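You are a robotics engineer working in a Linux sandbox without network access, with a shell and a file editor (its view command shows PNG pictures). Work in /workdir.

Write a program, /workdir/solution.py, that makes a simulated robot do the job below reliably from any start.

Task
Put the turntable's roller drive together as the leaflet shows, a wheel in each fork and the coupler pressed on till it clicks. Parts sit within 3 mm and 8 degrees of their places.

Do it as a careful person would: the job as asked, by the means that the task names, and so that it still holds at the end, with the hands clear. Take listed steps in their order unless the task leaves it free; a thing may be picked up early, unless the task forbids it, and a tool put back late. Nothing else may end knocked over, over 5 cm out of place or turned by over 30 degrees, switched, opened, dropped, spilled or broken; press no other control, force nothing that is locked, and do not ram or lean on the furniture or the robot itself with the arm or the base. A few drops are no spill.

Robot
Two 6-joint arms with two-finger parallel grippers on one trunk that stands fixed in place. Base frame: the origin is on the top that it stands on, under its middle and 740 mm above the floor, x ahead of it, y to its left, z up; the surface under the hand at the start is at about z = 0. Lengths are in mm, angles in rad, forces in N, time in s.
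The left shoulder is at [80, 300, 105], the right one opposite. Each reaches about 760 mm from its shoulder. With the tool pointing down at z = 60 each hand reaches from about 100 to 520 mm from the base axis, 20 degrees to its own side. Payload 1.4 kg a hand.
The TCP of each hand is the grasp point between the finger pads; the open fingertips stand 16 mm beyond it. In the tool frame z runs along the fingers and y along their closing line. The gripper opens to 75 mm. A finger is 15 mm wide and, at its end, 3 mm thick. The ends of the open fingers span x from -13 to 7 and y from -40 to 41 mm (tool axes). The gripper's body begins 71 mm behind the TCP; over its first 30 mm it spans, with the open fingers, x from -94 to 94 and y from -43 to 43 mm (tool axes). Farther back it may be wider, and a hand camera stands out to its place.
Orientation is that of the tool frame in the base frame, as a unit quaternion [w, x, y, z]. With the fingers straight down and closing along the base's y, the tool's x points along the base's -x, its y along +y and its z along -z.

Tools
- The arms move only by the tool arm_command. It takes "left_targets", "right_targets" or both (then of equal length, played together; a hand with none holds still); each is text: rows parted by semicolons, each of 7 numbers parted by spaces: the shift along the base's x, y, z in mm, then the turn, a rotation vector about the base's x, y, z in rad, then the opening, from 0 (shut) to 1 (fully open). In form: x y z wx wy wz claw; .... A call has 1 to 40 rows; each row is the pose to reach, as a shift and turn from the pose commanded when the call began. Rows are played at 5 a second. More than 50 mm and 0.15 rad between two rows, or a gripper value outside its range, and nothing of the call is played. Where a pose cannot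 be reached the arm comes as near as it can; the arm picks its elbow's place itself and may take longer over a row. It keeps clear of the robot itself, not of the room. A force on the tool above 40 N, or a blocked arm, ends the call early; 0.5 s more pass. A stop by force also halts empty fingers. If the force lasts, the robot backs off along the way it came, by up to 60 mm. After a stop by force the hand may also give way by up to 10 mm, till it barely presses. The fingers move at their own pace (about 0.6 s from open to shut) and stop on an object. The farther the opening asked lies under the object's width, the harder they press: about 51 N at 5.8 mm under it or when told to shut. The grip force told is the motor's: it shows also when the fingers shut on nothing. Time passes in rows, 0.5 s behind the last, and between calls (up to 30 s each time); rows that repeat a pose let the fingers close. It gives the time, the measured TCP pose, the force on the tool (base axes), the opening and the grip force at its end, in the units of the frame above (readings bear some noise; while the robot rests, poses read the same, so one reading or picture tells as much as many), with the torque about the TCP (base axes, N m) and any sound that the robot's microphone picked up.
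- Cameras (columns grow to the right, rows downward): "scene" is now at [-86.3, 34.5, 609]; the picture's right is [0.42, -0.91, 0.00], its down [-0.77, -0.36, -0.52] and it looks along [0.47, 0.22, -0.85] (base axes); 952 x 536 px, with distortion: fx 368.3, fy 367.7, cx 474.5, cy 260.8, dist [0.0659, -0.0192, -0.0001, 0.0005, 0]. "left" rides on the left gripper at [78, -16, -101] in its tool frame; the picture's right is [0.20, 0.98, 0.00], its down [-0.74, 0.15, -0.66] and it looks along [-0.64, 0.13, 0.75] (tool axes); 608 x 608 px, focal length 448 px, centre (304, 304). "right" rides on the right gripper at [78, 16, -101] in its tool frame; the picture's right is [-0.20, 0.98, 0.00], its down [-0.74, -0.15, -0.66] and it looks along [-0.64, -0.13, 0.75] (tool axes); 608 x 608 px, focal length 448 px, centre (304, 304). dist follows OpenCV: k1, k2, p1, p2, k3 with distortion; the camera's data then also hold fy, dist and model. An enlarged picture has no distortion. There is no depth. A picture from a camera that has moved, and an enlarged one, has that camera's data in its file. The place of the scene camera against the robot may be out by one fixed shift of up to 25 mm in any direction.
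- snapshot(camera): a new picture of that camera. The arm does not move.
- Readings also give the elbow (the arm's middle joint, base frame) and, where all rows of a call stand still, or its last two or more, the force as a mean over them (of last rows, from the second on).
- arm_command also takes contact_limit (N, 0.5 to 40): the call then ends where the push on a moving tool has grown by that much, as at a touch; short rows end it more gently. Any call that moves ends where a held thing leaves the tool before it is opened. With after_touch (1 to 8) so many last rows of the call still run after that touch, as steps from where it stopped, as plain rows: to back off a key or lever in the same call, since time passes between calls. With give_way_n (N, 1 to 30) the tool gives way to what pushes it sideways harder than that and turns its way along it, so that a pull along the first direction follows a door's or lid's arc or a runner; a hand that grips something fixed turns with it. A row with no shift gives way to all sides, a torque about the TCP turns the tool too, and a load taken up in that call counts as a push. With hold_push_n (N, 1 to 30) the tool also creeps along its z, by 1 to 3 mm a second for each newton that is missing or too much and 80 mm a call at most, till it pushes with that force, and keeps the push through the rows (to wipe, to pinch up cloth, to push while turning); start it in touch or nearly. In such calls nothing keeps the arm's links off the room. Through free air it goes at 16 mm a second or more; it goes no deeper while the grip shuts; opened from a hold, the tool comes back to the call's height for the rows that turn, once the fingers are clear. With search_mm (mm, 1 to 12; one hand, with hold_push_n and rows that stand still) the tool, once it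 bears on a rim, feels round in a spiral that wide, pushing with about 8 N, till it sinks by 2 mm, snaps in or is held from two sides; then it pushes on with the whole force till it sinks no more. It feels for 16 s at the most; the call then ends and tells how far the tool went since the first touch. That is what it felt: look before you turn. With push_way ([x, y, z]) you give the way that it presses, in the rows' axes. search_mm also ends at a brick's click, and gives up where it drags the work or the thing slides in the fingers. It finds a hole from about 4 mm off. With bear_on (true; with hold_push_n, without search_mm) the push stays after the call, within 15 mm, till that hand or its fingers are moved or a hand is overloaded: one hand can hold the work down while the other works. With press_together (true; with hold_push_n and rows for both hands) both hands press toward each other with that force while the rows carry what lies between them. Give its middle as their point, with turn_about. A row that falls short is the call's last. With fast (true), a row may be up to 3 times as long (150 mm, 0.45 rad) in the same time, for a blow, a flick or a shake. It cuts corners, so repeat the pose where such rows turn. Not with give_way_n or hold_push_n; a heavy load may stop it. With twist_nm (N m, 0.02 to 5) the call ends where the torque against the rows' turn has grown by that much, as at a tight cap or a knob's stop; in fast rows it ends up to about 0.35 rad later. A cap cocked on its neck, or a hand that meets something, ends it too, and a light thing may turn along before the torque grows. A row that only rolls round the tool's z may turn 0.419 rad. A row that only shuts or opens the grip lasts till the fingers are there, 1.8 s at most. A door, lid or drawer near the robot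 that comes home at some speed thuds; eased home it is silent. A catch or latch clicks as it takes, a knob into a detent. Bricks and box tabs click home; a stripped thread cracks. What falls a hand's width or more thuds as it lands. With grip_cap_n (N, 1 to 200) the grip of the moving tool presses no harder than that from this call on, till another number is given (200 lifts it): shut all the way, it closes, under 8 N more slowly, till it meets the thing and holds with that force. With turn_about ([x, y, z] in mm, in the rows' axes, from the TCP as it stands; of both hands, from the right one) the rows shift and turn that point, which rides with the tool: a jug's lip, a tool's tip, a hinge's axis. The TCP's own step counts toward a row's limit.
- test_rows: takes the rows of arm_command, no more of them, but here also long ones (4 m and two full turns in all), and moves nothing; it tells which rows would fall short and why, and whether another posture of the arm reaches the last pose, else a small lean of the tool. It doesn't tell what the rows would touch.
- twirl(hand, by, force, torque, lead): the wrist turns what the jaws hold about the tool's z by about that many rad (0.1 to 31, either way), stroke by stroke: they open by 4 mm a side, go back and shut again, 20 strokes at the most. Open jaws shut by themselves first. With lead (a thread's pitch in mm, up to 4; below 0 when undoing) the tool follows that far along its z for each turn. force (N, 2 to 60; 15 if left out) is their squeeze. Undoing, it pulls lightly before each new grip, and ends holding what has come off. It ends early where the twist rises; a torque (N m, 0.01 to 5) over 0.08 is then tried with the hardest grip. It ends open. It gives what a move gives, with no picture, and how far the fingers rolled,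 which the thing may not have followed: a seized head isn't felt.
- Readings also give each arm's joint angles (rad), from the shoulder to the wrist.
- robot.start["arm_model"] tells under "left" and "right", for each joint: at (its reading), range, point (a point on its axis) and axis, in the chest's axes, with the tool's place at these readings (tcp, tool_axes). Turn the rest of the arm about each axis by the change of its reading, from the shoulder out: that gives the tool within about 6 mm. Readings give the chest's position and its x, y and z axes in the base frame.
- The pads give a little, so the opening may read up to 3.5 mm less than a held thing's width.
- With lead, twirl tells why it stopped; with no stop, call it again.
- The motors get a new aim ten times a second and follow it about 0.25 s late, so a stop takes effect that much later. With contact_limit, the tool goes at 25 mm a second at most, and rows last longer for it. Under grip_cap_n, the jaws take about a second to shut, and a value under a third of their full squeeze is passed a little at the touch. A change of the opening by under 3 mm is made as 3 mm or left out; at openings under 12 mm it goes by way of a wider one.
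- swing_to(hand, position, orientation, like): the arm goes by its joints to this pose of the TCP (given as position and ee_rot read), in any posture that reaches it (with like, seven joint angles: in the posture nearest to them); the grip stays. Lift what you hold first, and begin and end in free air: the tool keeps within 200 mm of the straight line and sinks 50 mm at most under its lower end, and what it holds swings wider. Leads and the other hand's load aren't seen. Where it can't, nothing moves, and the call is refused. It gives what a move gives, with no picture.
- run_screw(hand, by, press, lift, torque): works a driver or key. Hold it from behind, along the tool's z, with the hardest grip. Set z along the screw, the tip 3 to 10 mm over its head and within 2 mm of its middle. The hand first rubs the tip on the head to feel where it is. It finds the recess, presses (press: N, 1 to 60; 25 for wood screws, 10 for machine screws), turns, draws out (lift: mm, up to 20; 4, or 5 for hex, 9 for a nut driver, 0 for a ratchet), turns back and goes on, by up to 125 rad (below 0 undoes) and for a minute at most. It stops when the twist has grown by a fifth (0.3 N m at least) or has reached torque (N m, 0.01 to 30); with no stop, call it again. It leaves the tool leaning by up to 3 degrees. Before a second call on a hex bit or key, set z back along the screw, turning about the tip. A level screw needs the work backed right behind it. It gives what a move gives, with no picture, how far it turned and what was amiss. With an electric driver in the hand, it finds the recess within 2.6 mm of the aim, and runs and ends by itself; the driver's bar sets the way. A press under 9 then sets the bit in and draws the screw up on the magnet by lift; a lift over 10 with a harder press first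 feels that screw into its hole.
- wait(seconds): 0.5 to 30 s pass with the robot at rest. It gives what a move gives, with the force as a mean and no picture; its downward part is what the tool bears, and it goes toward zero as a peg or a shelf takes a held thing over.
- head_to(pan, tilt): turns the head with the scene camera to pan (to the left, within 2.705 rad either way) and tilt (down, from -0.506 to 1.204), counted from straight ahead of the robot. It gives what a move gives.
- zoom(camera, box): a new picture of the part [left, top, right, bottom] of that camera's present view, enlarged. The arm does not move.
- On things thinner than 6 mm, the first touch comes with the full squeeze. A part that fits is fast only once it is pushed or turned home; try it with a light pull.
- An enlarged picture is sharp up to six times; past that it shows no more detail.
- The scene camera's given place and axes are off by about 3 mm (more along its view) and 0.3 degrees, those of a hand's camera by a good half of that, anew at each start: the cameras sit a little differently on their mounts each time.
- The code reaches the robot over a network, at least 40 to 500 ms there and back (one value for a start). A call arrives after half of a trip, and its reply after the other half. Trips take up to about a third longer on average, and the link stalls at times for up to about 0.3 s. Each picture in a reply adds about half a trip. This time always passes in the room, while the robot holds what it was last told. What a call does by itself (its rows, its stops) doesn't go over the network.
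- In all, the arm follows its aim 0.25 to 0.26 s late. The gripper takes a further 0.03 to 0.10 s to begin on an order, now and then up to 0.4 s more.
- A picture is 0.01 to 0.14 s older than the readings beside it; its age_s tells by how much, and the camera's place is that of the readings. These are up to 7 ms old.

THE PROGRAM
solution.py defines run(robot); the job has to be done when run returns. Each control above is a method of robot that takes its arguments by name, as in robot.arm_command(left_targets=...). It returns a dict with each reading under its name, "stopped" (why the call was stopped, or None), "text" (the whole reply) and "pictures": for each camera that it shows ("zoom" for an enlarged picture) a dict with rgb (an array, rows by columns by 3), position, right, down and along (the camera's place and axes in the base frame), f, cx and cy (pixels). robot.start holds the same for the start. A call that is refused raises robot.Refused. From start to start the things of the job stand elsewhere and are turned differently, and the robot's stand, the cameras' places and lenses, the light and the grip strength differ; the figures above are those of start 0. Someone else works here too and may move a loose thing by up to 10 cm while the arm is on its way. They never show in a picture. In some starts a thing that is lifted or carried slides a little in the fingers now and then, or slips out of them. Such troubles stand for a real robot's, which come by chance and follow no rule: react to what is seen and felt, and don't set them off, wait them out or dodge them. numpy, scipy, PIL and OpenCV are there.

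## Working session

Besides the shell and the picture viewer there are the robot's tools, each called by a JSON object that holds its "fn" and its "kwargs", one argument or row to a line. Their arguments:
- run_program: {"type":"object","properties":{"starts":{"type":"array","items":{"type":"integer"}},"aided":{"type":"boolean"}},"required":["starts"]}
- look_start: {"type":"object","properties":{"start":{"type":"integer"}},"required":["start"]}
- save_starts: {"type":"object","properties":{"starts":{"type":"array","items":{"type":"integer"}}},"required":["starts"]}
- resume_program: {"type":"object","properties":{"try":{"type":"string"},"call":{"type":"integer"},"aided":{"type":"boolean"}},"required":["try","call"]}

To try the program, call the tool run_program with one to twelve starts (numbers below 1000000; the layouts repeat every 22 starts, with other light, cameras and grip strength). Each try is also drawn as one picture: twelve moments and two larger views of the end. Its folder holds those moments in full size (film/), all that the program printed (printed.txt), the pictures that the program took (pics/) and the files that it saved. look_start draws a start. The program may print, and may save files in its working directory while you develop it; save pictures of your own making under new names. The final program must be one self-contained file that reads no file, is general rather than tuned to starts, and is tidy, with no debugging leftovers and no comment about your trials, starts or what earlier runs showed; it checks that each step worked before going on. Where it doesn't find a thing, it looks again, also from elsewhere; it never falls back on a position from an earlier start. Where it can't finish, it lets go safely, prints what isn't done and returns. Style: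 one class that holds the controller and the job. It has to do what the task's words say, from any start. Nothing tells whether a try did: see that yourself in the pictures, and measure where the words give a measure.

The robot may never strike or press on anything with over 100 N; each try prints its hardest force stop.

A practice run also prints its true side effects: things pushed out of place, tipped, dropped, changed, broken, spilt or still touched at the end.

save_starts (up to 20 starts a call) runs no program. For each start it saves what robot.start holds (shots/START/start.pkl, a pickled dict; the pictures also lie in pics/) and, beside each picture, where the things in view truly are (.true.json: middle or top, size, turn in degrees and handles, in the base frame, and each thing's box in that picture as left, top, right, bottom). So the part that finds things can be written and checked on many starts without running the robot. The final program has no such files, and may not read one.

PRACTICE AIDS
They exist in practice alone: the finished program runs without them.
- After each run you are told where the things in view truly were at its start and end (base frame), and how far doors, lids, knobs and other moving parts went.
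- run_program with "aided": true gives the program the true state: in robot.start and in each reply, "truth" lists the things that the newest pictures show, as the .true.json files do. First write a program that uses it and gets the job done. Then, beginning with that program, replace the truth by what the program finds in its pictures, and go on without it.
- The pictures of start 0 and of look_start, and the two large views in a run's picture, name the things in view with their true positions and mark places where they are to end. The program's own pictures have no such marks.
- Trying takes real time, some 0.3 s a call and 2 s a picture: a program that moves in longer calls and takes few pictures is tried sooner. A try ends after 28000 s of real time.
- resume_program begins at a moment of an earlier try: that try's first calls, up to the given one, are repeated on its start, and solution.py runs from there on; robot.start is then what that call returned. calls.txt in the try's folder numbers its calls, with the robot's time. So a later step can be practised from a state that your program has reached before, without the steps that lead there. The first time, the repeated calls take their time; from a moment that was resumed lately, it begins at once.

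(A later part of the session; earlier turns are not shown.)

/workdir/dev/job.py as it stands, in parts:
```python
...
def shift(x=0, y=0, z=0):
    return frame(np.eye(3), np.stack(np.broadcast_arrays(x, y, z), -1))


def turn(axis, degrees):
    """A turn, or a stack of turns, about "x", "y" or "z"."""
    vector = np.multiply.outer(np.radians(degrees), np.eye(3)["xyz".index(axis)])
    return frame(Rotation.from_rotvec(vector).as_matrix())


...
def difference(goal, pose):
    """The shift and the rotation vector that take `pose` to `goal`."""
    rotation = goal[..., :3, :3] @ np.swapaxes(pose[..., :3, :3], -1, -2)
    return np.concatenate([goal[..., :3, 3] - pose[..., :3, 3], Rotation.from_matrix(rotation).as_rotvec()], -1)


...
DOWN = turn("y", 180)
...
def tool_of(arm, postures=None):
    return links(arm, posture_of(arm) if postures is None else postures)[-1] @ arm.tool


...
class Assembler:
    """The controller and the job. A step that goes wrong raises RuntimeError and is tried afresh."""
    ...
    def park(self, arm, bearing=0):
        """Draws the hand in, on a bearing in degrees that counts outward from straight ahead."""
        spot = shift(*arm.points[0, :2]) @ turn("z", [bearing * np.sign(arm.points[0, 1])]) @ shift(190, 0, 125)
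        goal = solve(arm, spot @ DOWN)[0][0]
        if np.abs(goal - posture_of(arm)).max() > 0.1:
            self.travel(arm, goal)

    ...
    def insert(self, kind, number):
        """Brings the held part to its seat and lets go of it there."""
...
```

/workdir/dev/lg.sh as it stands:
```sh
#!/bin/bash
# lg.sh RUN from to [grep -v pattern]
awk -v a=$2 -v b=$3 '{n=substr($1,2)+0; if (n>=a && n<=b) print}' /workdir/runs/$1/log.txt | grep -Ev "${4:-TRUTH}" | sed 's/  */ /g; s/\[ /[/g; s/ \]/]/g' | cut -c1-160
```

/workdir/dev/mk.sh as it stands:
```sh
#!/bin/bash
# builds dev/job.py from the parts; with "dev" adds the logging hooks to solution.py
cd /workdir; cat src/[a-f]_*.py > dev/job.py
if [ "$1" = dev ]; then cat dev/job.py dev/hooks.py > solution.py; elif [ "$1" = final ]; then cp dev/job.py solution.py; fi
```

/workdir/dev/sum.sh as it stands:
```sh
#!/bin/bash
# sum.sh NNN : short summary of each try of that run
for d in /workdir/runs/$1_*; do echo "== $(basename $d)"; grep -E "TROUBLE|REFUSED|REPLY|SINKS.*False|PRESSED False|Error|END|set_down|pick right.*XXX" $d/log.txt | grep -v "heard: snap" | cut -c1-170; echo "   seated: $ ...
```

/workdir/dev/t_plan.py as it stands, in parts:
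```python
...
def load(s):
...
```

{"fn": "run_program", "kwargs": {
  "starts": [0,1,2,3,6,10],
  "aided": true
}}

```text
start 0: the program ran to its end; ended at 515 s after 303 calls; force stops 0; side effects: none; picture: runs/018_start0/film.png
truly, at the start (base frame, mm): turntable plinth middle [242.0, 268.0, 30.0], turned 91.0 degrees; roller guide middle [229.0, 569.0, 8.0], turned -133.0 degrees; turntable wheel middle [317.0, 15.0, 11.0], turned -171.0 degrees; turntable wheel middle [315.0, 70.0, 11.0], turned 103.0 degrees; turntable wheel middle [104.0, 40.0, 11.0], turned -72.0 degrees; drive coupler middle [-15.0, 126.0, 9.0], turned 73.0 degrees; leaflet middle [514.0, 340.0, 133.0], turned -100.0 degrees; wheel rest middle [182.0, -35.0, 4.0], turned -90.0 degrees
truly, at the end (base frame, mm): turntable plinth middle [242.0, 268.0, 30.0], turned 91.0 degrees; roller guide middle [234.0, 253.0, 42.0], turned 148.0 degrees; turntable wheel middle [322.0, 264.0, 45.0], turned 178.0 degrees; turntable wheel middle [205.0, 338.0, 45.0], turned 118.0 degrees; turntable wheel middle [200.0, 199.0, 45.0], turned -121.0 degrees; drive coupler middle [-15.0, 126.0, 9.0], turned 73.0 degrees; wheel rest middle [182.0, -35.0, 4.0], turned -90.0 degrees
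the coupler is no longer where it was seen
the coupler is no longer where it was seen
the coupler is no longer where it was seen
the coupler is no longer where it was seen
the coupler is no longer where it was seen
dev stop

start 1: the program ran to its end; ended at 890 s after 434 calls; force stops 0; side effects: none; picture: runs/018_start1/film.png
truly, at the start (base frame, mm): turntable plinth middle [323.0, 360.0, 30.0], turned -80.0 degrees; roller guide middle [353.0, 619.0, 8.0], turned 25.0 degrees; turntable wheel middle [308.0, 21.0, 11.0], turned 44.0 degrees; turntable wheel middle [206.0, 163.0, 11.0], turned -41.0 degrees; drive coupler middle [394.0, 78.0, 9.0], turned 179.0 degrees; wheel rest middle [232.0, 15.0, 4.0], turned -90.0 degrees
truly, at the end (base frame, mm): turntable plinth middle [323.0, 360.0, 30.0], turned -80.0 degrees; roller guide middle [312.0, 373.0, 42.0], turned 40.0 degrees; turntable wheel middle [403.0, 374.0, 45.0], turned -170.0 degrees; turntable wheel middle [123.0, 394.0, 11.0], turned -124.0 degrees; turntable wheel middle [272.0, 421.0, 45.0], turned -50.0 degrees; drive coupler middle [394.0, 78.0, 9.0], turned 179.0 degrees; wheel rest middle [232.0, 15.0, 4.0], turned -90.0 degrees
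the hand does not come to its mark
the hand does not come to its mark
the hand does not come to its mark
the hand does not come to its mark
the hand does not come to its mark
dev stop

start 2: the program ran to its end; ended at 545 s after 255 calls; force stops 0; side effects: none; picture: runs/018_start2/film.png
truly, at the start (base frame, mm): turntable plinth middle [265.0, -218.0, 30.0], turned 73.0 degrees; roller guide middle [221.0, 85.0, 8.0], turned -140.0 degrees; turntable wheel middle [362.0, -496.0, 11.0], turned -20.0 degrees; turntable wheel middle [317.0, -509.0, 11.0], turned 63.0 degrees; turntable wheel middle [94.0, -538.0, 11.0], turned 124.0 degrees; drive coupler middle [95.0, -428.0, 9.0], turned -171.0 degrees; wheel rest middle [232.0, -485.0, 4.0], turned -90.0 degrees; leaflet middle [575.0, -94.0, 133.0], turned -81.0 degrees
truly, at the end (base frame, mm): turntable plinth middle [265.0, -218.0, 30.0], turned 73.0 degrees; roller guide middle [221.0, 85.0, 8.0], turned -140.0 degrees; turntable wheel middle [362.0, -496.0, 11.0], turned -20.0 degrees; turntable wheel middle [317.0, -509.0, 11.0], turned 63.0 degrees; turntable wheel middle [94.0, -538.0, 11.0], turned 124.0 degrees; drive coupler middle [95.0, -428.0, 9.0], turned -171.0 degrees; leaflet middle [575.0, -94.0, 133.0], turned -81.0 degrees
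the hand does not come to its mark
the hand does not come to its mark
the hand does not come to its mark
the hand does not come to its mark
the hand does not come to its mark
dev stop

start 3: the program ran to its end; ended at 353 s after 261 calls; force stops 0; side effects: none; picture: runs/018_start3/film.png
truly, at the start (base frame, mm): turntable plinth middle [315.0, 259.0, 30.0], turned -98.0 degrees; roller guide middle [247.0, 548.0, 8.0], turned 101.0 degrees; turntable wheel middle [88.0, 36.0, 11.0], turned 41.0 degrees; turntable wheel middle [373.0, -129.0, 11.0], turned -4.0 degrees; turntable wheel middle [255.0, 60.0, 11.0], turned -4.0 degrees; drive coupler middle [285.0, -46.0, 9.0], turned -101.0 degrees; leaflet middle [588.0, 300.0, 133.0], turned -90.0 degrees; wheel rest middle [232.0, -85.0, 4.0], turned -90.0 degrees
truly, at the end (base frame, mm): turntable plinth middle [315.0, 259.0, 30.0], turned -98.0 degrees; roller guide middle [307.0, 273.0, 42.0], turned 30.0 degrees; turntable wheel middle [275.0, 189.0, 45.0], turned 60.0 degrees; turntable wheel middle [395.0, 260.0, 45.0], turned 0.0 degrees; turntable wheel middle [274.0, 328.0, 45.0], turned -59.0 degrees; drive coupler middle [315.0, 259.0, 60.0], turned -98.0 degrees; wheel rest middle [232.0, -85.0, 4.0], turned -90.0 degrees; leaflet middle [588.0, 300.0, 133.0], turned -90.0 degrees
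the left arm has no clear posture for its next step

start 6: the program ran to its end; ended at 386 s after 268 calls; force stops 0; side effects: none; picture: runs/018_start6/film.png
truly, at the start (base frame, mm): turntable plinth middle [319.0, -170.0, 30.0], turned -47.0 degrees; roller guide middle [200.0, 84.0, 8.0], turned -178.0 degrees; turntable wheel middle [555.0, -363.0, 11.0], turned -101.0 degrees; turntable wheel middle [399.0, -317.0, 11.0], turned -93.0 degrees; drive coupler middle [487.0, -280.0, 9.0], turned -109.0 degrees; wheel rest middle [507.0, -462.0, 4.0], turned -45.0 degrees; leaflet middle [609.0, -65.0, 133.0], turned -43.0 degrees
truly, at the end (base frame, mm): turntable plinth middle [286.0, -120.0, 30.0], turned -46.0 degrees; roller guide middle [289.0, -137.0, 42.0], turned -171.0 degrees; turntable wheel middle [348.0, -70.0, 45.0], turned -141.0 degrees; turntable wheel middle [212.0, -93.0, 45.0], turned 159.0 degrees; turntable wheel middle [299.0, -199.0, 45.0], turned 99.0 degrees; drive coupler middle [286.0, -120.0, 60.0], turned -166.0 degrees; wheel rest middle [507.0, -462.0, 4.0], turned -45.0 degrees; leaflet middle [609.0, -65.0, 133.0], turned -43.0 degrees

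start 10: the program ran to its end; ended at 687 s after 358 calls; force stops 0; side effects: none; picture: runs/018_start10/film.png
truly, at the start (base frame, mm): turntable plinth middle [302.0, -223.0, 30.0], turned 140.0 degrees; roller guide middle [183.0, 51.0, 8.0], turned 65.0 degrees; turntable wheel middle [588.0, -367.0, 11.0], turned 175.0 degrees; turntable wheel middle [436.0, -321.0, 11.0], turned 177.0 degrees; turntable wheel middle [417.0, -569.0, 11.0], turned 100.0 degrees; drive coupler middle [648.0, -404.0, 9.0], turned 73.0 degrees; leaflet middle [570.0, -93.0, 133.0], turned -54.0 degrees; wheel rest middle [507.0, -462.0, 4.0], turned -45.0 degrees
truly, at the end (base frame, mm): turntable plinth middle [302.0, -223.0, 30.0], turned 140.0 degrees; roller guide middle [313.0, -210.0, 42.0], turned -39.0 degrees; turntable wheel middle [224.0, -209.0, 45.0], turned -9.0 degrees; turntable wheel middle [353.0, -160.0, 45.0], turned -130.0 degrees; turntable wheel middle [330.0, -297.0, 45.0], turned 110.0 degrees; drive coupler middle [302.0, -223.0, 60.0], turned -161.0 degrees; leaflet middle [570.0, -93.0, 133.0], turned -54.0 degrees
the right arm has no clear posture for its next step
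the hand does not come over the wheel
the coupler is no longer where it was seen
the coupler is no longer where it was seen
```

```bash
cd /workdir; dev/sum.sh 018; dev/lg.sh 018_start2 0 50 'plan|TRUTH|fit'
```

```text
== 018_start0
[198 273s] !! TROUBLE in pick the coupler is no longer where it was seen
[219 321s] !! TROUBLE in pick the coupler is no longer where it was seen
[240 370s] !! TROUBLE in pick the coupler is no longer where it was seen
[261 419s] !! TROUBLE in pick the coupler is no longer where it was seen
[282 467s] !! TROUBLE in pick the coupler is no longer where it was seen
[303 514s] !! TROUBLE in pick the coupler is no longer where it was seen
[303 514s] END real 457 s, cpu 50
   seated: 4 looks: 7 eases: 21 last: [302 514s]    TRUTH pli[242, 268, 30]91/0 gui[234, 253, 42]148/0 whe[322, 264, 45]178/4 whe[200, 199, 45]-121/18 cou[-15, 126, 9]73/0
== 018_start1
[183 304s]    REPLY arm_command None ["left hand out of reach, approached as far as the arm can: row 2 (row 2: the arm would meet the robot's body; short by 4.0 mm and 0.
[184 306s]    REPLY arm_command None ["left hand out of reach, approached as far as the arm can: row 6 (row 6: the arm would meet the robot's body; short by 3.0 mm and 0.
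[186 308s]    REPLY arm_command None ["left hand out of reach, approached as far as the arm can: row 1 (row 1: the arm would meet the robot's body; short by 6.0 mm and 0.
[189 314s]    REPLY arm_command None ["left hand out of reach, approached as far as the arm can: row 1 (row 1: the arm would meet the robot's body; short by 3.0 mm and 0.
[199 336s]    REPLY arm_command None ["left hand out of reach, approached as far as the arm can: row 8 (row 8: the arm would meet the robot's body; short by 3.0 mm and 0.
[202 341s]    REPLY arm_command None ["left hand out of reach, approached as far as the arm can: row 8 (row 8: the arm would meet the robot's body; short by 3.0 mm and 0.
[212 363s] !! TROUBLE in descend the hand does not come to its mark
[278 520s] !! TROUBLE in descend the hand does not come to its mark
[317 612s] !! TROUBLE in descend the hand does not come to its mark
[356 705s] !! TROUBLE in descend the hand does not come to its mark
[395 797s] !! TROUBLE in descend the hand does not come to its mark
[434 889s] !! TROUBLE in descend the hand does not come to its mark
[434 889s] END real 683 s, cpu 42
   seated: 3 looks: 4 eases: 79 last: [402 806s]    TRUTH pli[323, 360, 30]-80/0 gui[312, 373, 42]40/0 whe[403, 374, 45]-170/5 whe[123, 394, 11]-124/0 whe[272, 421, 45]-50/0 cou[394, 78, 9]179/0
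== 018_start10
[76 129s] !! TROUBLE in look_at the right arm has no clear posture for its next step
[132 229s] set_down right
[161 304s] !! TROUBLE in pick the hand does not come over the wheel
[254 477s] !! TROUBLE in pick the coupler is no longer where it was seen
[268 500s] !! TROUBLE in descend the coupler is no longer where it was seen
[289 534s] set_down right
[358 687s] END real 622 s, cpu 52
   seated: 7 looks: 3 eases: 30 last: [356 679s]    TRUTH pli[302, -223, 30]140/0 gui[313, -210, 42]-39/0 whe[224, -209, 45]-9/0 whe[353, -160, 45]-130/0 whe[330, -297, 45]110/0 cou[302, -223, 60]-161/0
== 018_start2
[28 53s]    REPLY arm_command None ['right hand out of reach, approached as far as the arm can: row 1 (row 1: the arm would meet the other arm; short by 9.0 mm and 0.017 
[29 59s]    REPLY arm_command None ['right hand out of reach, approached as far as the arm can: row 23 (row 23: the arm would meet the other arm; short by 5.0 mm and 0.03
[31 60s]    REPLY arm_command None ['right hand out of reach, approached as far as the arm can: row 1 (row 1: the arm would meet the other arm; short by 5.0 mm and 0.017 
[46 106s]    REPLY arm_command None ['right hand out of reach, approached as far as the arm can: row 3 (row 3: the arm would meet the other arm; short by 3.0 mm and 0.0 r
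[65 168s] !! TROUBLE in descend the hand does not come to its mark
[66 170s]    REPLY arm_command None ['right hand out of reach, approached as far as the arm can: row 2 (row 2: joint 4 at its end (1 is at the shoulder); short by 10.0 mm
[103 244s] !! TROUBLE in descend the hand does not come to its mark
[141 317s] !! TROUBLE in descend the hand does not come to its mark
[179 394s] !! TROUBLE in descend the hand does not come to its mark
[217 470s] !! TROUBLE in descend the hand does not come to its mark
[255 544s] !! TROUBLE in descend the hand does not come to its mark
[255 544s] END real 346 s, cpu 31
   seated: 0 looks: 1 eases: 60 last: [223 476s]    TRUTH pli[265, -218, 30]73/0 gui[221, 85, 8]-140/0 whe[362, -496, 11]-20/0 whe[317, -509, 11]63/0 whe[94, -538, 11]124/0 cou[95, -428, 9]-171/0
== 018_start3
[28 25s] !! TROUBLE in look_at the left arm has no clear posture for its next step
[179 237s] SINKS 0 False 3.5
[195 254s] SINKS 8.5 False 11.9
[261 353s] END real 372 s, cpu 36
   seated: 7 looks: 4 eases: 29 last: [259 346s]    TRUTH pli[315, 259, 30]-98/0 gui[307, 273, 42]30/0 whe[275, 189, 45]60/19 whe[395, 260, 45]0/4 whe[274, 328, 45]-59/0 cou[315, 259, 60]-98/0
== 018_start6
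[268 386s] END real 398 s, cpu 34
   seated: 7 looks: 3 eases: 28 last: [266 380s]    TRUTH pli[286, -120, 30]-46/0 gui[289, -137, 42]-171/0 whe[348, -70, 45]-141/24 whe[212, -93, 45]159/6 whe[299, -199, 45]99/1 cou[286, -120, 60]-166/0
[0 0s] park left -0.5156620156177408
[2 4s] follow l [249.8 298.2 115.89] err [0.21 -0.19 2.39] dq [-2. -2. -8. 8. -4. -3.] F [1.4, 0.7, 0.9] w 74.9
[2 4s] park right -62.10862499218124
[4 14s] follow r [147.28 -133.48 115.57] err [-1.47 -1.07 2.07] dq [0. -9. -1. 7. -4. 2.] F [0.9, 0.6, 0.0] w 74.9
[4 14s] withdraw
[4 14s] find_plinth
[8 19s] park left 0
[8 19s] park right 0
[9 27s] follow r [245.18 -300.04 113.03] err [-4.42 -0.14 -0.47] dq [0. -12. 13. 4. 0. -3.] F [-0.5, -0.3, -0.1] w 74.9
[11 29s] look_at right 
[12 34s] follow r [246.71 -228.19 118.33] err [-0.93 1.38 -0.17] dq [5. 2. -0. 2. -2. 7.] F [0.6, -0.7, -0.8] w 74.9
[12 34s] calibrate right
[15 34s] bias [0. 0.07 -0.09 1.42 -2.63 -0.01] plinth [258.46 -211.26 34.36] h-19.4 t[-0.02 0.02]
[15 34s] fetch roller guide 
[15 34s] find roller guide
[15 34s] park left 0
[20 37s] pick right roller guide 
[21 42s] grip right 53.9 -> 54.0 0.0
[22 48s] follow r [204.32 102.5 66.26] err [-0.72 -1. 2.06] dq [-1. -21. 28. -15. -3. 3.] F [-1.1, -4.0, -1.3] w 54.0
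[24 48s] descend right 
[25 48s] AIM [0.91 -9.09 50.94] [-0.23 -0.15 -8.22]
[26 52s] follow r [189.54 106.32 35.27] err [-0.51 1.02 -0.76] dq [-0. 1. 1. -5. -5. 2.] F [0.5, 0.3, -0.5] w 54.0
[27 52s] AIM [-1.14 0.28 20.5] [0.18 0.13 0.09]
[28 53s] REPLY arm_command None ['right hand out of reach, approached as far as the arm can: row 1 (row 1: the arm would meet the other arm; short by 9.0 mm and
[28 53s] follow r [188.51 106.99 33.15] err [-0.53 2.18 19.02] dq [2. -1. -75. 70. -3. -4.] F [1.0, 1.4, 0.1] w 54.0
[29 59s] REPLY arm_command None ['right hand out of reach, approached as far as the arm can: row 23 (row 23: the arm would meet the other arm; short by 5.0 mm a
[29 59s] ease r err [-0.15 4.33 22.13] dq [7. -10. -71. 78. -10. -9.] trim [0. -4. 0. 0. 0. 0.] F [-1.2, -4.0, -0.8]
[30 59s] AIM [-1.64 3.94 23.55] [0.73 0.56 0.66]
[31 60s] REPLY arm_command None ['right hand out of reach, approached as far as the arm can: row 1 (row 1: the arm would meet the other arm; short by 5.0 mm and
[31 60s] follow r [185.33 106.9 38.06] err [-3.27 3.26 24.38] dq [4. -9. -82. 79. -15. -7.] F [-1.4, -2.4, -1.2] w 54.0
[33 70s] ease r err [-3.66 6.23 27.18] dq [9. -7. -98. 90. -18. -9.] trim [-3. 1. 20. -20. 5. 4.] F [-0.6, -0.9, -1.1]
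[34 70s] AIM [-2.82 7.04 25.69] [0.79 0.62 1.16]
[35 72s] follow r [186.66 106.84 38.2] err [-2.65 2.86 23.97] dq [5. -5. -88. 83. -7. -1.] F [0.4, 3.2, 1.4] w 54.0
[37 82s] ease r err [-2.5 2.55 25.] dq [3. -4. -94. 88. -11. -11.] trim [-8. 5. 20. -20. 14. 9.] F [-0.1, -1.5, 0.6]
[38 82s] AIM [-1.93 2.99 24.56] [0.61 0.52 0.86]
[39 83s] follow r [189.13 107.13 38.75] err [-0.57 3.03 24.65] dq [2. -4. -92. 84. -5. -3.] F [0.1, 2.6, 0.0] w 54.0
[41 94s] ease r err [-2.8 0.42 25.67] dq [2. -4. -96. 88. -1. -3.] trim [-9. 7. 20. -20. 20. 14.] F [0.2, 1.2, 0.7]
[42 94s] AIM [-2.9 -0.04 26.01] [0.74 -0.17 0.24]
[43 95s] follow r [189.34 104.52 35.91] err [0.12 0.54 22.06] dq [-0. -2. -84. 84. -1. 0.] F [-0.6, -2.3, 0.5] w 54.0
[44 104s] ease r err [-0.31 2.51 24.65] dq [5. -2. -93. 96. -3. 0.] trim [-10. 9. 20. -20. 20. 16.] F [-0.7, -4.2, -1.2]
[45 104s] AIM [-1.51 1.45 25.5] [0.4 0.03 0.17]
[46 106s] REPLY arm_command None ['right hand out of reach, approached as far as the arm can: row 3 (row 3: the arm would meet the other arm; short by 3.0 mm an
[46 106s] follow r [189.23 105.3 40.6] err [1.15 1.91 26.8] dq [-1. -1. -105. 98. 0. 2.] F [-0.2, 1.0, -0.2] w 54.0
[48 116s] ease r err [-2.62 -0.13 28.36] dq [-1. 1. -115. 105. -5. -2.] trim [-13. 10. 20. -20. 20. 16.] F [0.8, 0.8, 0.5]
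[49 116s] AIM [-1.47 1.78 27.79] [0.25 0.2 0.23]
[50 118s] follow r [189.92 106.32 41.41] err [-0.19 2.37 27.4] dq [2. 1. -112. 104. -1. 1.] F [1.3, 5.0, 1.4] w 54.0
```

```bash
cd /workdir; . dev/env; grep -E "REPLY" runs/018_start2/log.txt | head -3; grep -E "REPLY" runs/018_start1/log.txt | head -3; dev/lg.sh 018_start2 20 24 'TRUTH|fit'; dev/lg.sh 018_start1 172 190 'TRUTH|fit|REPLY'; ls runs/018_start2/film; python - <<'E'
from rep import *
a=cv2.imread(sorted(glob.glob('runs/018_start2/film/*'))[3]); b=cv2.imread(sorted(glob.glob('runs/018_start1/film/*'))[7])
cv2.imwrite('dev/a.png',np.vstack([a,b]))
E
```

```text
[28 53s]    REPLY arm_command None ['right hand out of reach, approached as far as the arm can: row 1 (row 1: the arm would meet the other arm; short by 9.0 mm and 0.017 rad)']
[29 59s]    REPLY arm_command None ['right hand out of reach, approached as far as the arm can: row 23 (row 23: the arm would meet the other arm; short by 5.0 mm and 0.035 rad)']
[31 60s]    REPLY arm_command None ['right hand out of reach, approached as far as the arm can: row 1 (row 1: the arm would meet the other arm; short by 5.0 mm and 0.017 rad)']
[183 304s]    REPLY arm_command None ["left hand out of reach, approached as far as the arm can: row 2 (row 2: the arm would meet the robot's body; short by 4.0 mm and 0.0 rad)"]
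[184 306s]    REPLY arm_command None ["left hand out of reach, approached as far as the arm can: row 6 (row 6: the arm would meet the robot's body; short by 3.0 mm and 0.035 rad)"]
[186 308s]    REPLY arm_command None ["left hand out of reach, approached as far as the arm can: row 1 (row 1: the arm would meet the robot's body; short by 6.0 mm and 0.017 rad)"]
[20 37s] plan left cost 3.6 lean 0 q [0.93 0.08 1.94 1.12 1.58 0.06]
[20 37s] plan right cost 4.0 lean 0 q [1.23 0.88 0.76 1.5 1.58 0.01]
[20 37s] pick right roller guide 
[21 42s] grip right 53.9 -> 54.0 0.0
[21 42s] plan right cost 4.0 lean 0 q [1.23 0.88 0.76 1.5 1.58 0.01]
[22 48s] follow r [204.32 102.5 66.26] err [-0.72 -1. 2.06] dq [-1. -21. 28. -15. -3. 3.] F [-1.1, -4.0, -1.3] w 54.0
[24 48s] plan right cost 3.2 lean 1 q [1.27 0.85 0.8 1.47 1.57 -0.12]
[24 48s] descend right 
[175 291s] plan left cost 64.5 lean 18 q [-0.83 -0.11 2.23 1.3 1.71 0.14]
[175 291s] plan right cost inf lean 45 q [1.55 1.36 0.06 1.03 1.99 0.47]
[175 291s] pick left wheel 
[176 295s] grip left 36 -> 35.9 0.1
[176 295s] plan left cost 64.5 lean 18 q [-0.83 -0.11 2.23 1.3 1.71 0.14]
[177 298s] follow l [127.15 400.99 60.49] err [1.16 0.29 -0.84] dq [1. 1. 1. -5. -2. 3.] F [-0.1, 0.7, 1.5] w 35.9
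[179 298s] plan left cost 69.3 lean 18 q [-0.84 -0.11 2.24 1.31 1.71 0.14]
[179 298s] descend left 
[180 298s] AIM [9.05 6.48 47.49] [0.63 -0.55 -0.11]
[181 302s] follow l [123.97 398.87 33.95] err [0.63 0.07 0.2] dq [1. 1. -2. 1. -2. 2.] F [-0.2, -0.6, 0.6] w 35.9
[182 302s] AIM [5.58 2.99 20.93] [-0.07 0. -0.13]
[183 304s] follow l [123.99 399.73 16.9] err [0.71 0.61 4.95] dq [2. -4. -17. 24. 1. -0.] F [0.8, 0.2, 1.0] w 35.9
[184 306s] ease l err [0.84 0.41 5.15] dq [7. -4. -17. 26. 4. 6.] trim [1. -1. -3. 0. -0. 1.] F [0.9, 1.0, -0.3]
[185 306s] AIM [0.47 0.85 5.48] [0.04 0.4 -0.09]
[186 308s] follow l [123.16 399.12 16.9] err [-0.25 0.6 5.3] dq [3. -3. -17. 27. 6. 5.] F [1.2, 0.8, 0.1] w 35.9
[187 312s] ease l err [-1.92 0.97 8.17] dq [7. -17. -24. 27. 6. 5.] trim [-2. 1. 6. -13. -2. -1.] F [-0.3, 1.0, 0.1]
[188 312s] AIM [-1.38 0.46 8.07] [0.92 -0.23 -0.15]
[189 314s] follow l [125.19 400.28 18.12] err [1.81 1.02 6.54] dq [7. -14. -20. 28. 2. 3.] F [-0.1, -0.1, 1.2] w 35.9
[190 319s] ease l err [-2.14 0.75 7.8] dq [9. -10. -27. 28. 8. 7.] trim [-6. 10. 18. -20. -5. -4.] F [0.1, -0.8, 0.0]
00_0s.png
01_20s.png
02_34s.png
03_59s.png
04_104s.png
05_153s.png
06_186s.png
07_237s.png
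08_298s.png
09_374s.png
10_444s.png
11_545s.png
```

View /workdir/dev/a.png

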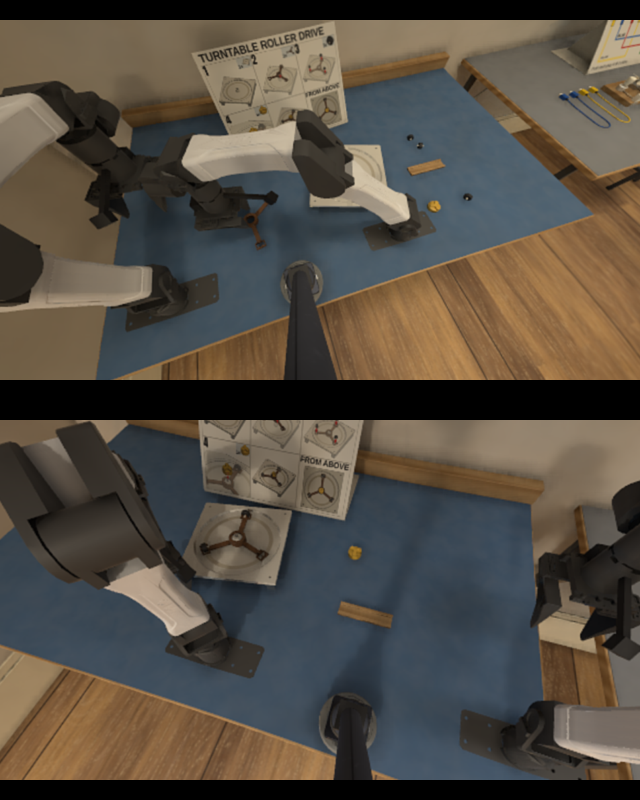

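```bash
cd /workdir; cat > solution.py <<'E'
import sys; sys.path.insert(0,'/workdir/dev')
from job import *
import pickle
def run(robot):
    job=Assembler(robot); arm=job.arms[0]
    job.park(job.arms[1]); job.park(arm,50)
    out=[]
    def test(tools,opening):
        rows=difference(tools,tool_of(arm,arm.command))
        r=robot.test_rows(left_targets="; ".join(" ".join(f"{v:.4f}" for v in (*row,opening/75)) for row in rows))
        return r
    first=True
    for x in (90,105,120,135,150):
      for y in (370,385,400,415,430,450):
        line=[]
        for roll in (-90,-45,0,45,90):
            b=np.degrees(np.arctan2(y-300,x-80))
            T=shift(x,y,22)@turn('z',b+roll)@DOWN
            r=test(shift(z=[50,0])@T,36)
            if first: print({k:v for k,v in r.items()}); first=False
            out.append((x,y,roll,r['text']))
    pickle.dump(out,open('out.pkl','wb'))
E
dev/mk.sh x
```

```text
(no output)
```

{"fn": "run_program", "kwargs": {
  "starts": [1],
  "aided": true
}}

```text
start 1: the program ran to its end; ended at 76 s after 154 calls; force stops 0; side effects: none; picture: runs/019_start1/film.png
truly, at the start (base frame, mm): turntable plinth middle [323.0, 360.0, 30.0], turned -80.0 degrees; roller guide middle [353.0, 619.0, 8.0], turned 25.0 degrees; turntable wheel middle [308.0, 21.0, 11.0], turned 44.0 degrees; turntable wheel middle [206.0, 163.0, 11.0], turned -41.0 degrees; drive coupler middle [394.0, 78.0, 9.0], turned 179.0 degrees; wheel rest middle [232.0, 15.0, 4.0], turned -90.0 degrees
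truly, at the end (base frame, mm): turntable plinth middle [323.0, 360.0, 30.0], turned -80.0 degrees; roller guide middle [353.0, 619.0, 8.0], turned 25.0 degrees; turntable wheel middle [308.0, 21.0, 11.0], turned 44.0 degrees; turntable wheel middle [206.0, 163.0, 11.0], turned -41.0 degrees; drive coupler middle [394.0, 78.0, 9.0], turned 179.0 degrees; wheel rest middle [232.0, 15.0, 4.0], turned -90.0 degrees; leaflet middle [589.0, 344.0, 133.0], turned -89.0 degrees
{'stopped': None, 'text': "left hand would fall short: row 1, 2 (row 1: the arm would meet the robot's body; short by 35.0 mm and 0.279 rad; no clear posture reaches the last pose from here)", 'left hand would fall short': "row 1, 2 (row 1: the arm would meet the robot's body; short by 35.0 mm and 0.279 rad; no clear posture reaches the last pose from here)", 'truth': [{'name': 'turntable plinth', 'centre': [323.0, 360.0, 30.0], 'size': [230.0, 230.0, 60.0], 'yaw': -80.0, 'tilt': 0, 'foot_top_z': [0.0, 60.0]}, {'name': 'roller guide', 'centre': [353.0, 619.0, 8.0], 'size': [169.0, 146.0, 16.0], 'yaw': 25.0, 'tilt': 0, 'foot_top_z': [0.0, 16.0]}, {'name': 'turntable wheel', 'centre': [308.0, 21.0, 11.0], 'size': [21.0, 22.0, 22.0], 'yaw': 44.0, 'tilt': 0, 'foot_top_z': [0.0, 22.0]}, {'name': 'turntable wheel', 'centre': [206.0, 163.0, 11.0], 'size': [21.0, 22.0, 22.0], 'yaw': -41.0, 'tilt': 0, 'foot_top_z': [0.0, 22.0]}, {'name': 'drive coupler', 'centre': [394.0, 78.0, 9.0], 'size': [34.0, 34.0, 18.0], 'yaw': 179.0, 'tilt': 0, 'foot_top_z': [0.0, 18.0]}, {'name': 'wheel rest', 'centre': [232.0, 15.0, 4.0], 'size': [120.0, 32.0, 8.0], 'yaw': -90.0, 'tilt': 0, 'foot_top_z': [0.0, 8.0]}, {'name': 'leaflet', 'centre': [589.0, 344.0, 133.0], 'size': [420.0, 193.0, 265.0], 'yaw': -89.0, 'tilt': 0, 'foot_top_z':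 [0.0, 265.0]}], 'pictures': {}}
```

```bash
cd /workdir; . dev/env; python - <<'E'
import pickle,re,glob
o=pickle.load(open(sorted(glob.glob('runs/*_start1/out.pkl'))[-1],'rb'))
seen=set()
for x,y,r,t in o:
    k=re.sub(r'[-\d.]+','#',t)
    if k not in seen and len(seen)<8: seen.add(k); print(x,y,r,t[:600])
E
```

```text
90 370 -90 left hand would fall short: row 1, 2 (row 1: the arm would meet the robot's body; short by 35.0 mm and 0.279 rad; no clear posture reaches the last pose from here)
90 385 -45 left hand would fall short: row 1, 2 (row 1: the arm would meet the robot's body; short by 35.0 mm and 0.052 rad; no clear posture reaches the last pose from here; it does with the tool turned by [-0.524, 0.07, 0.0] rad about the base axes)
90 415 0 left hand would fall short: row 2 (row 2: the arm would meet the robot's body; short by 45.0 mm and 0.0 rad; no clear posture reaches the last pose from here; it does with the tool turned by [-0.262, 0.017, 0.0] rad about the base axes)
90 450 -45 every row is in reach
135 400 90 left hand would fall short: row 2 (row 2: the arm would meet the robot's body; short by 48.0 mm and 0.0 rad; no clear posture reaches the last pose from here)
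```

```bash
cd /workdir; . dev/env; python - <<'E'
import pickle,re,glob
o=pickle.load(open(sorted(glob.glob('runs/*_start1/out.pkl'))[-1],'rb'))
D={}
for x,y,r,t in o:
    m=re.search(r'row (\d): (.*?); short by ([\d.]+)',t)
    D[x,y,r]='  ok ' if not m else '%s%s%-3d'%(m[1],'b' if 'body' in m[2] else 'j' if 'joint' in m[2] else 'i' if 'itself' in m[2] else '?',float(m[3]))
for y in (450,430,415,400,385,370):
    print(y,' | '.join(''.join(D[x,y,r] for r in (-90,-45,0,45,90)) for x in (90,105,120,135,150)))
print({re.search(r'row (\d): (.*?);',t)[2] for *_,t in o if 'short' in t})
st=pickle.load(open('shots/1/start.pkl','rb')); m=st['arm_model']['left']
import numpy as np; np.set_printoptions(precision=2,suppress=True)
for k in m: print(k,np.array(m[k]))
E
```

```text
450 2b25   ok   ok 2b5  2b40  | 2b4    ok   ok   ok 2b25  |   ok   ok   ok   ok 2b10  |   ok   ok   ok   ok   ok  |   ok   ok   ok   ok   ok 
430 1b8  2b33 2b28 1b6  1b5   | 1b4  2b23 2b24 1b6  1b5   | 2b16   ok 2b19 2b32 2b40  |   ok   ok 2b12   ok 2b21  |   ok   ok   ok   ok   ok 
415 1b8  1b8  2b45 1b6  1b7   | 1b6  2b46 2b44 1b6  1b5   | 2b43 2b36 2b37 1b5  1b3   |   ok 2b22 2b31 2b24 2b34  |   ok   ok 2b20   ok 2b16 
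400 1b19 1b24 1b7  1b7  1b25  | 1b13 1b18 1b6  1b7  1b16  | 1b7  1b7  2b51 1b6  1b7   | 2b46 2b44 2b45 1b3  2b48  |   ok 2b24 2b37 2b6  2b25 
385 1b27 1b35 1b10 1b21 1b37  | 1b22 1b27 1b13 1b13 1b28  | 1b16 1b19 1b9  1b7  1b20  | 1b9  1b9  1b6  1b6  1b11  | 2b48 2b43 2b48 2b16 2b50 
370 1b35 1b45 1b8  1b33 1b47  | 1b30 1b35 1b16 1b23 1b38  | 1b25 1b27 1b19 1b14 1b30  | 1b18 1b18 1b14 1b7  1b22  | 1b9  1b5  1b9  2b18 1b11 
{"the arm would meet the robot's body"}
at [-1.08  0.38  0.    1.42  1.33  1.58 -1.08]
range [[-2.58  3.02]
 [-1.54  2.06]
 [ 0.    0.  ]
 [ 0.03  3.05]
 [-1.54  1.54]
 [ 0.03  3.11]
 [-2.06  2.06]]
point [[ 60.  300.  -40.9]
 [ 69.4 317.7   0. ]
 [ 69.4 317.7   0. ]
 [115.4 404.6 245. ]
 [233.4 627.5 248. ]
 [252.3 663.3 174.6]
 [233.8 628.9 138.8]]
axis [[ 0.    0.   -1.  ]
 [-0.88  0.47  0.  ]
 [ 0.    0.    0.  ]
 [-0.88  0.47  0.  ]
 [-0.88  0.47  0.  ]
 [ 0.47  0.88  0.01]
 [ 0.   -0.02  1.  ]]
slides [False False False False False False False]
tcp [189.6 630.7   7.8]
tool_axes [[-1.   -0.    0.  ]
 [-0.    1.    0.02]
 [-0.    0.02 -1.  ]]
```

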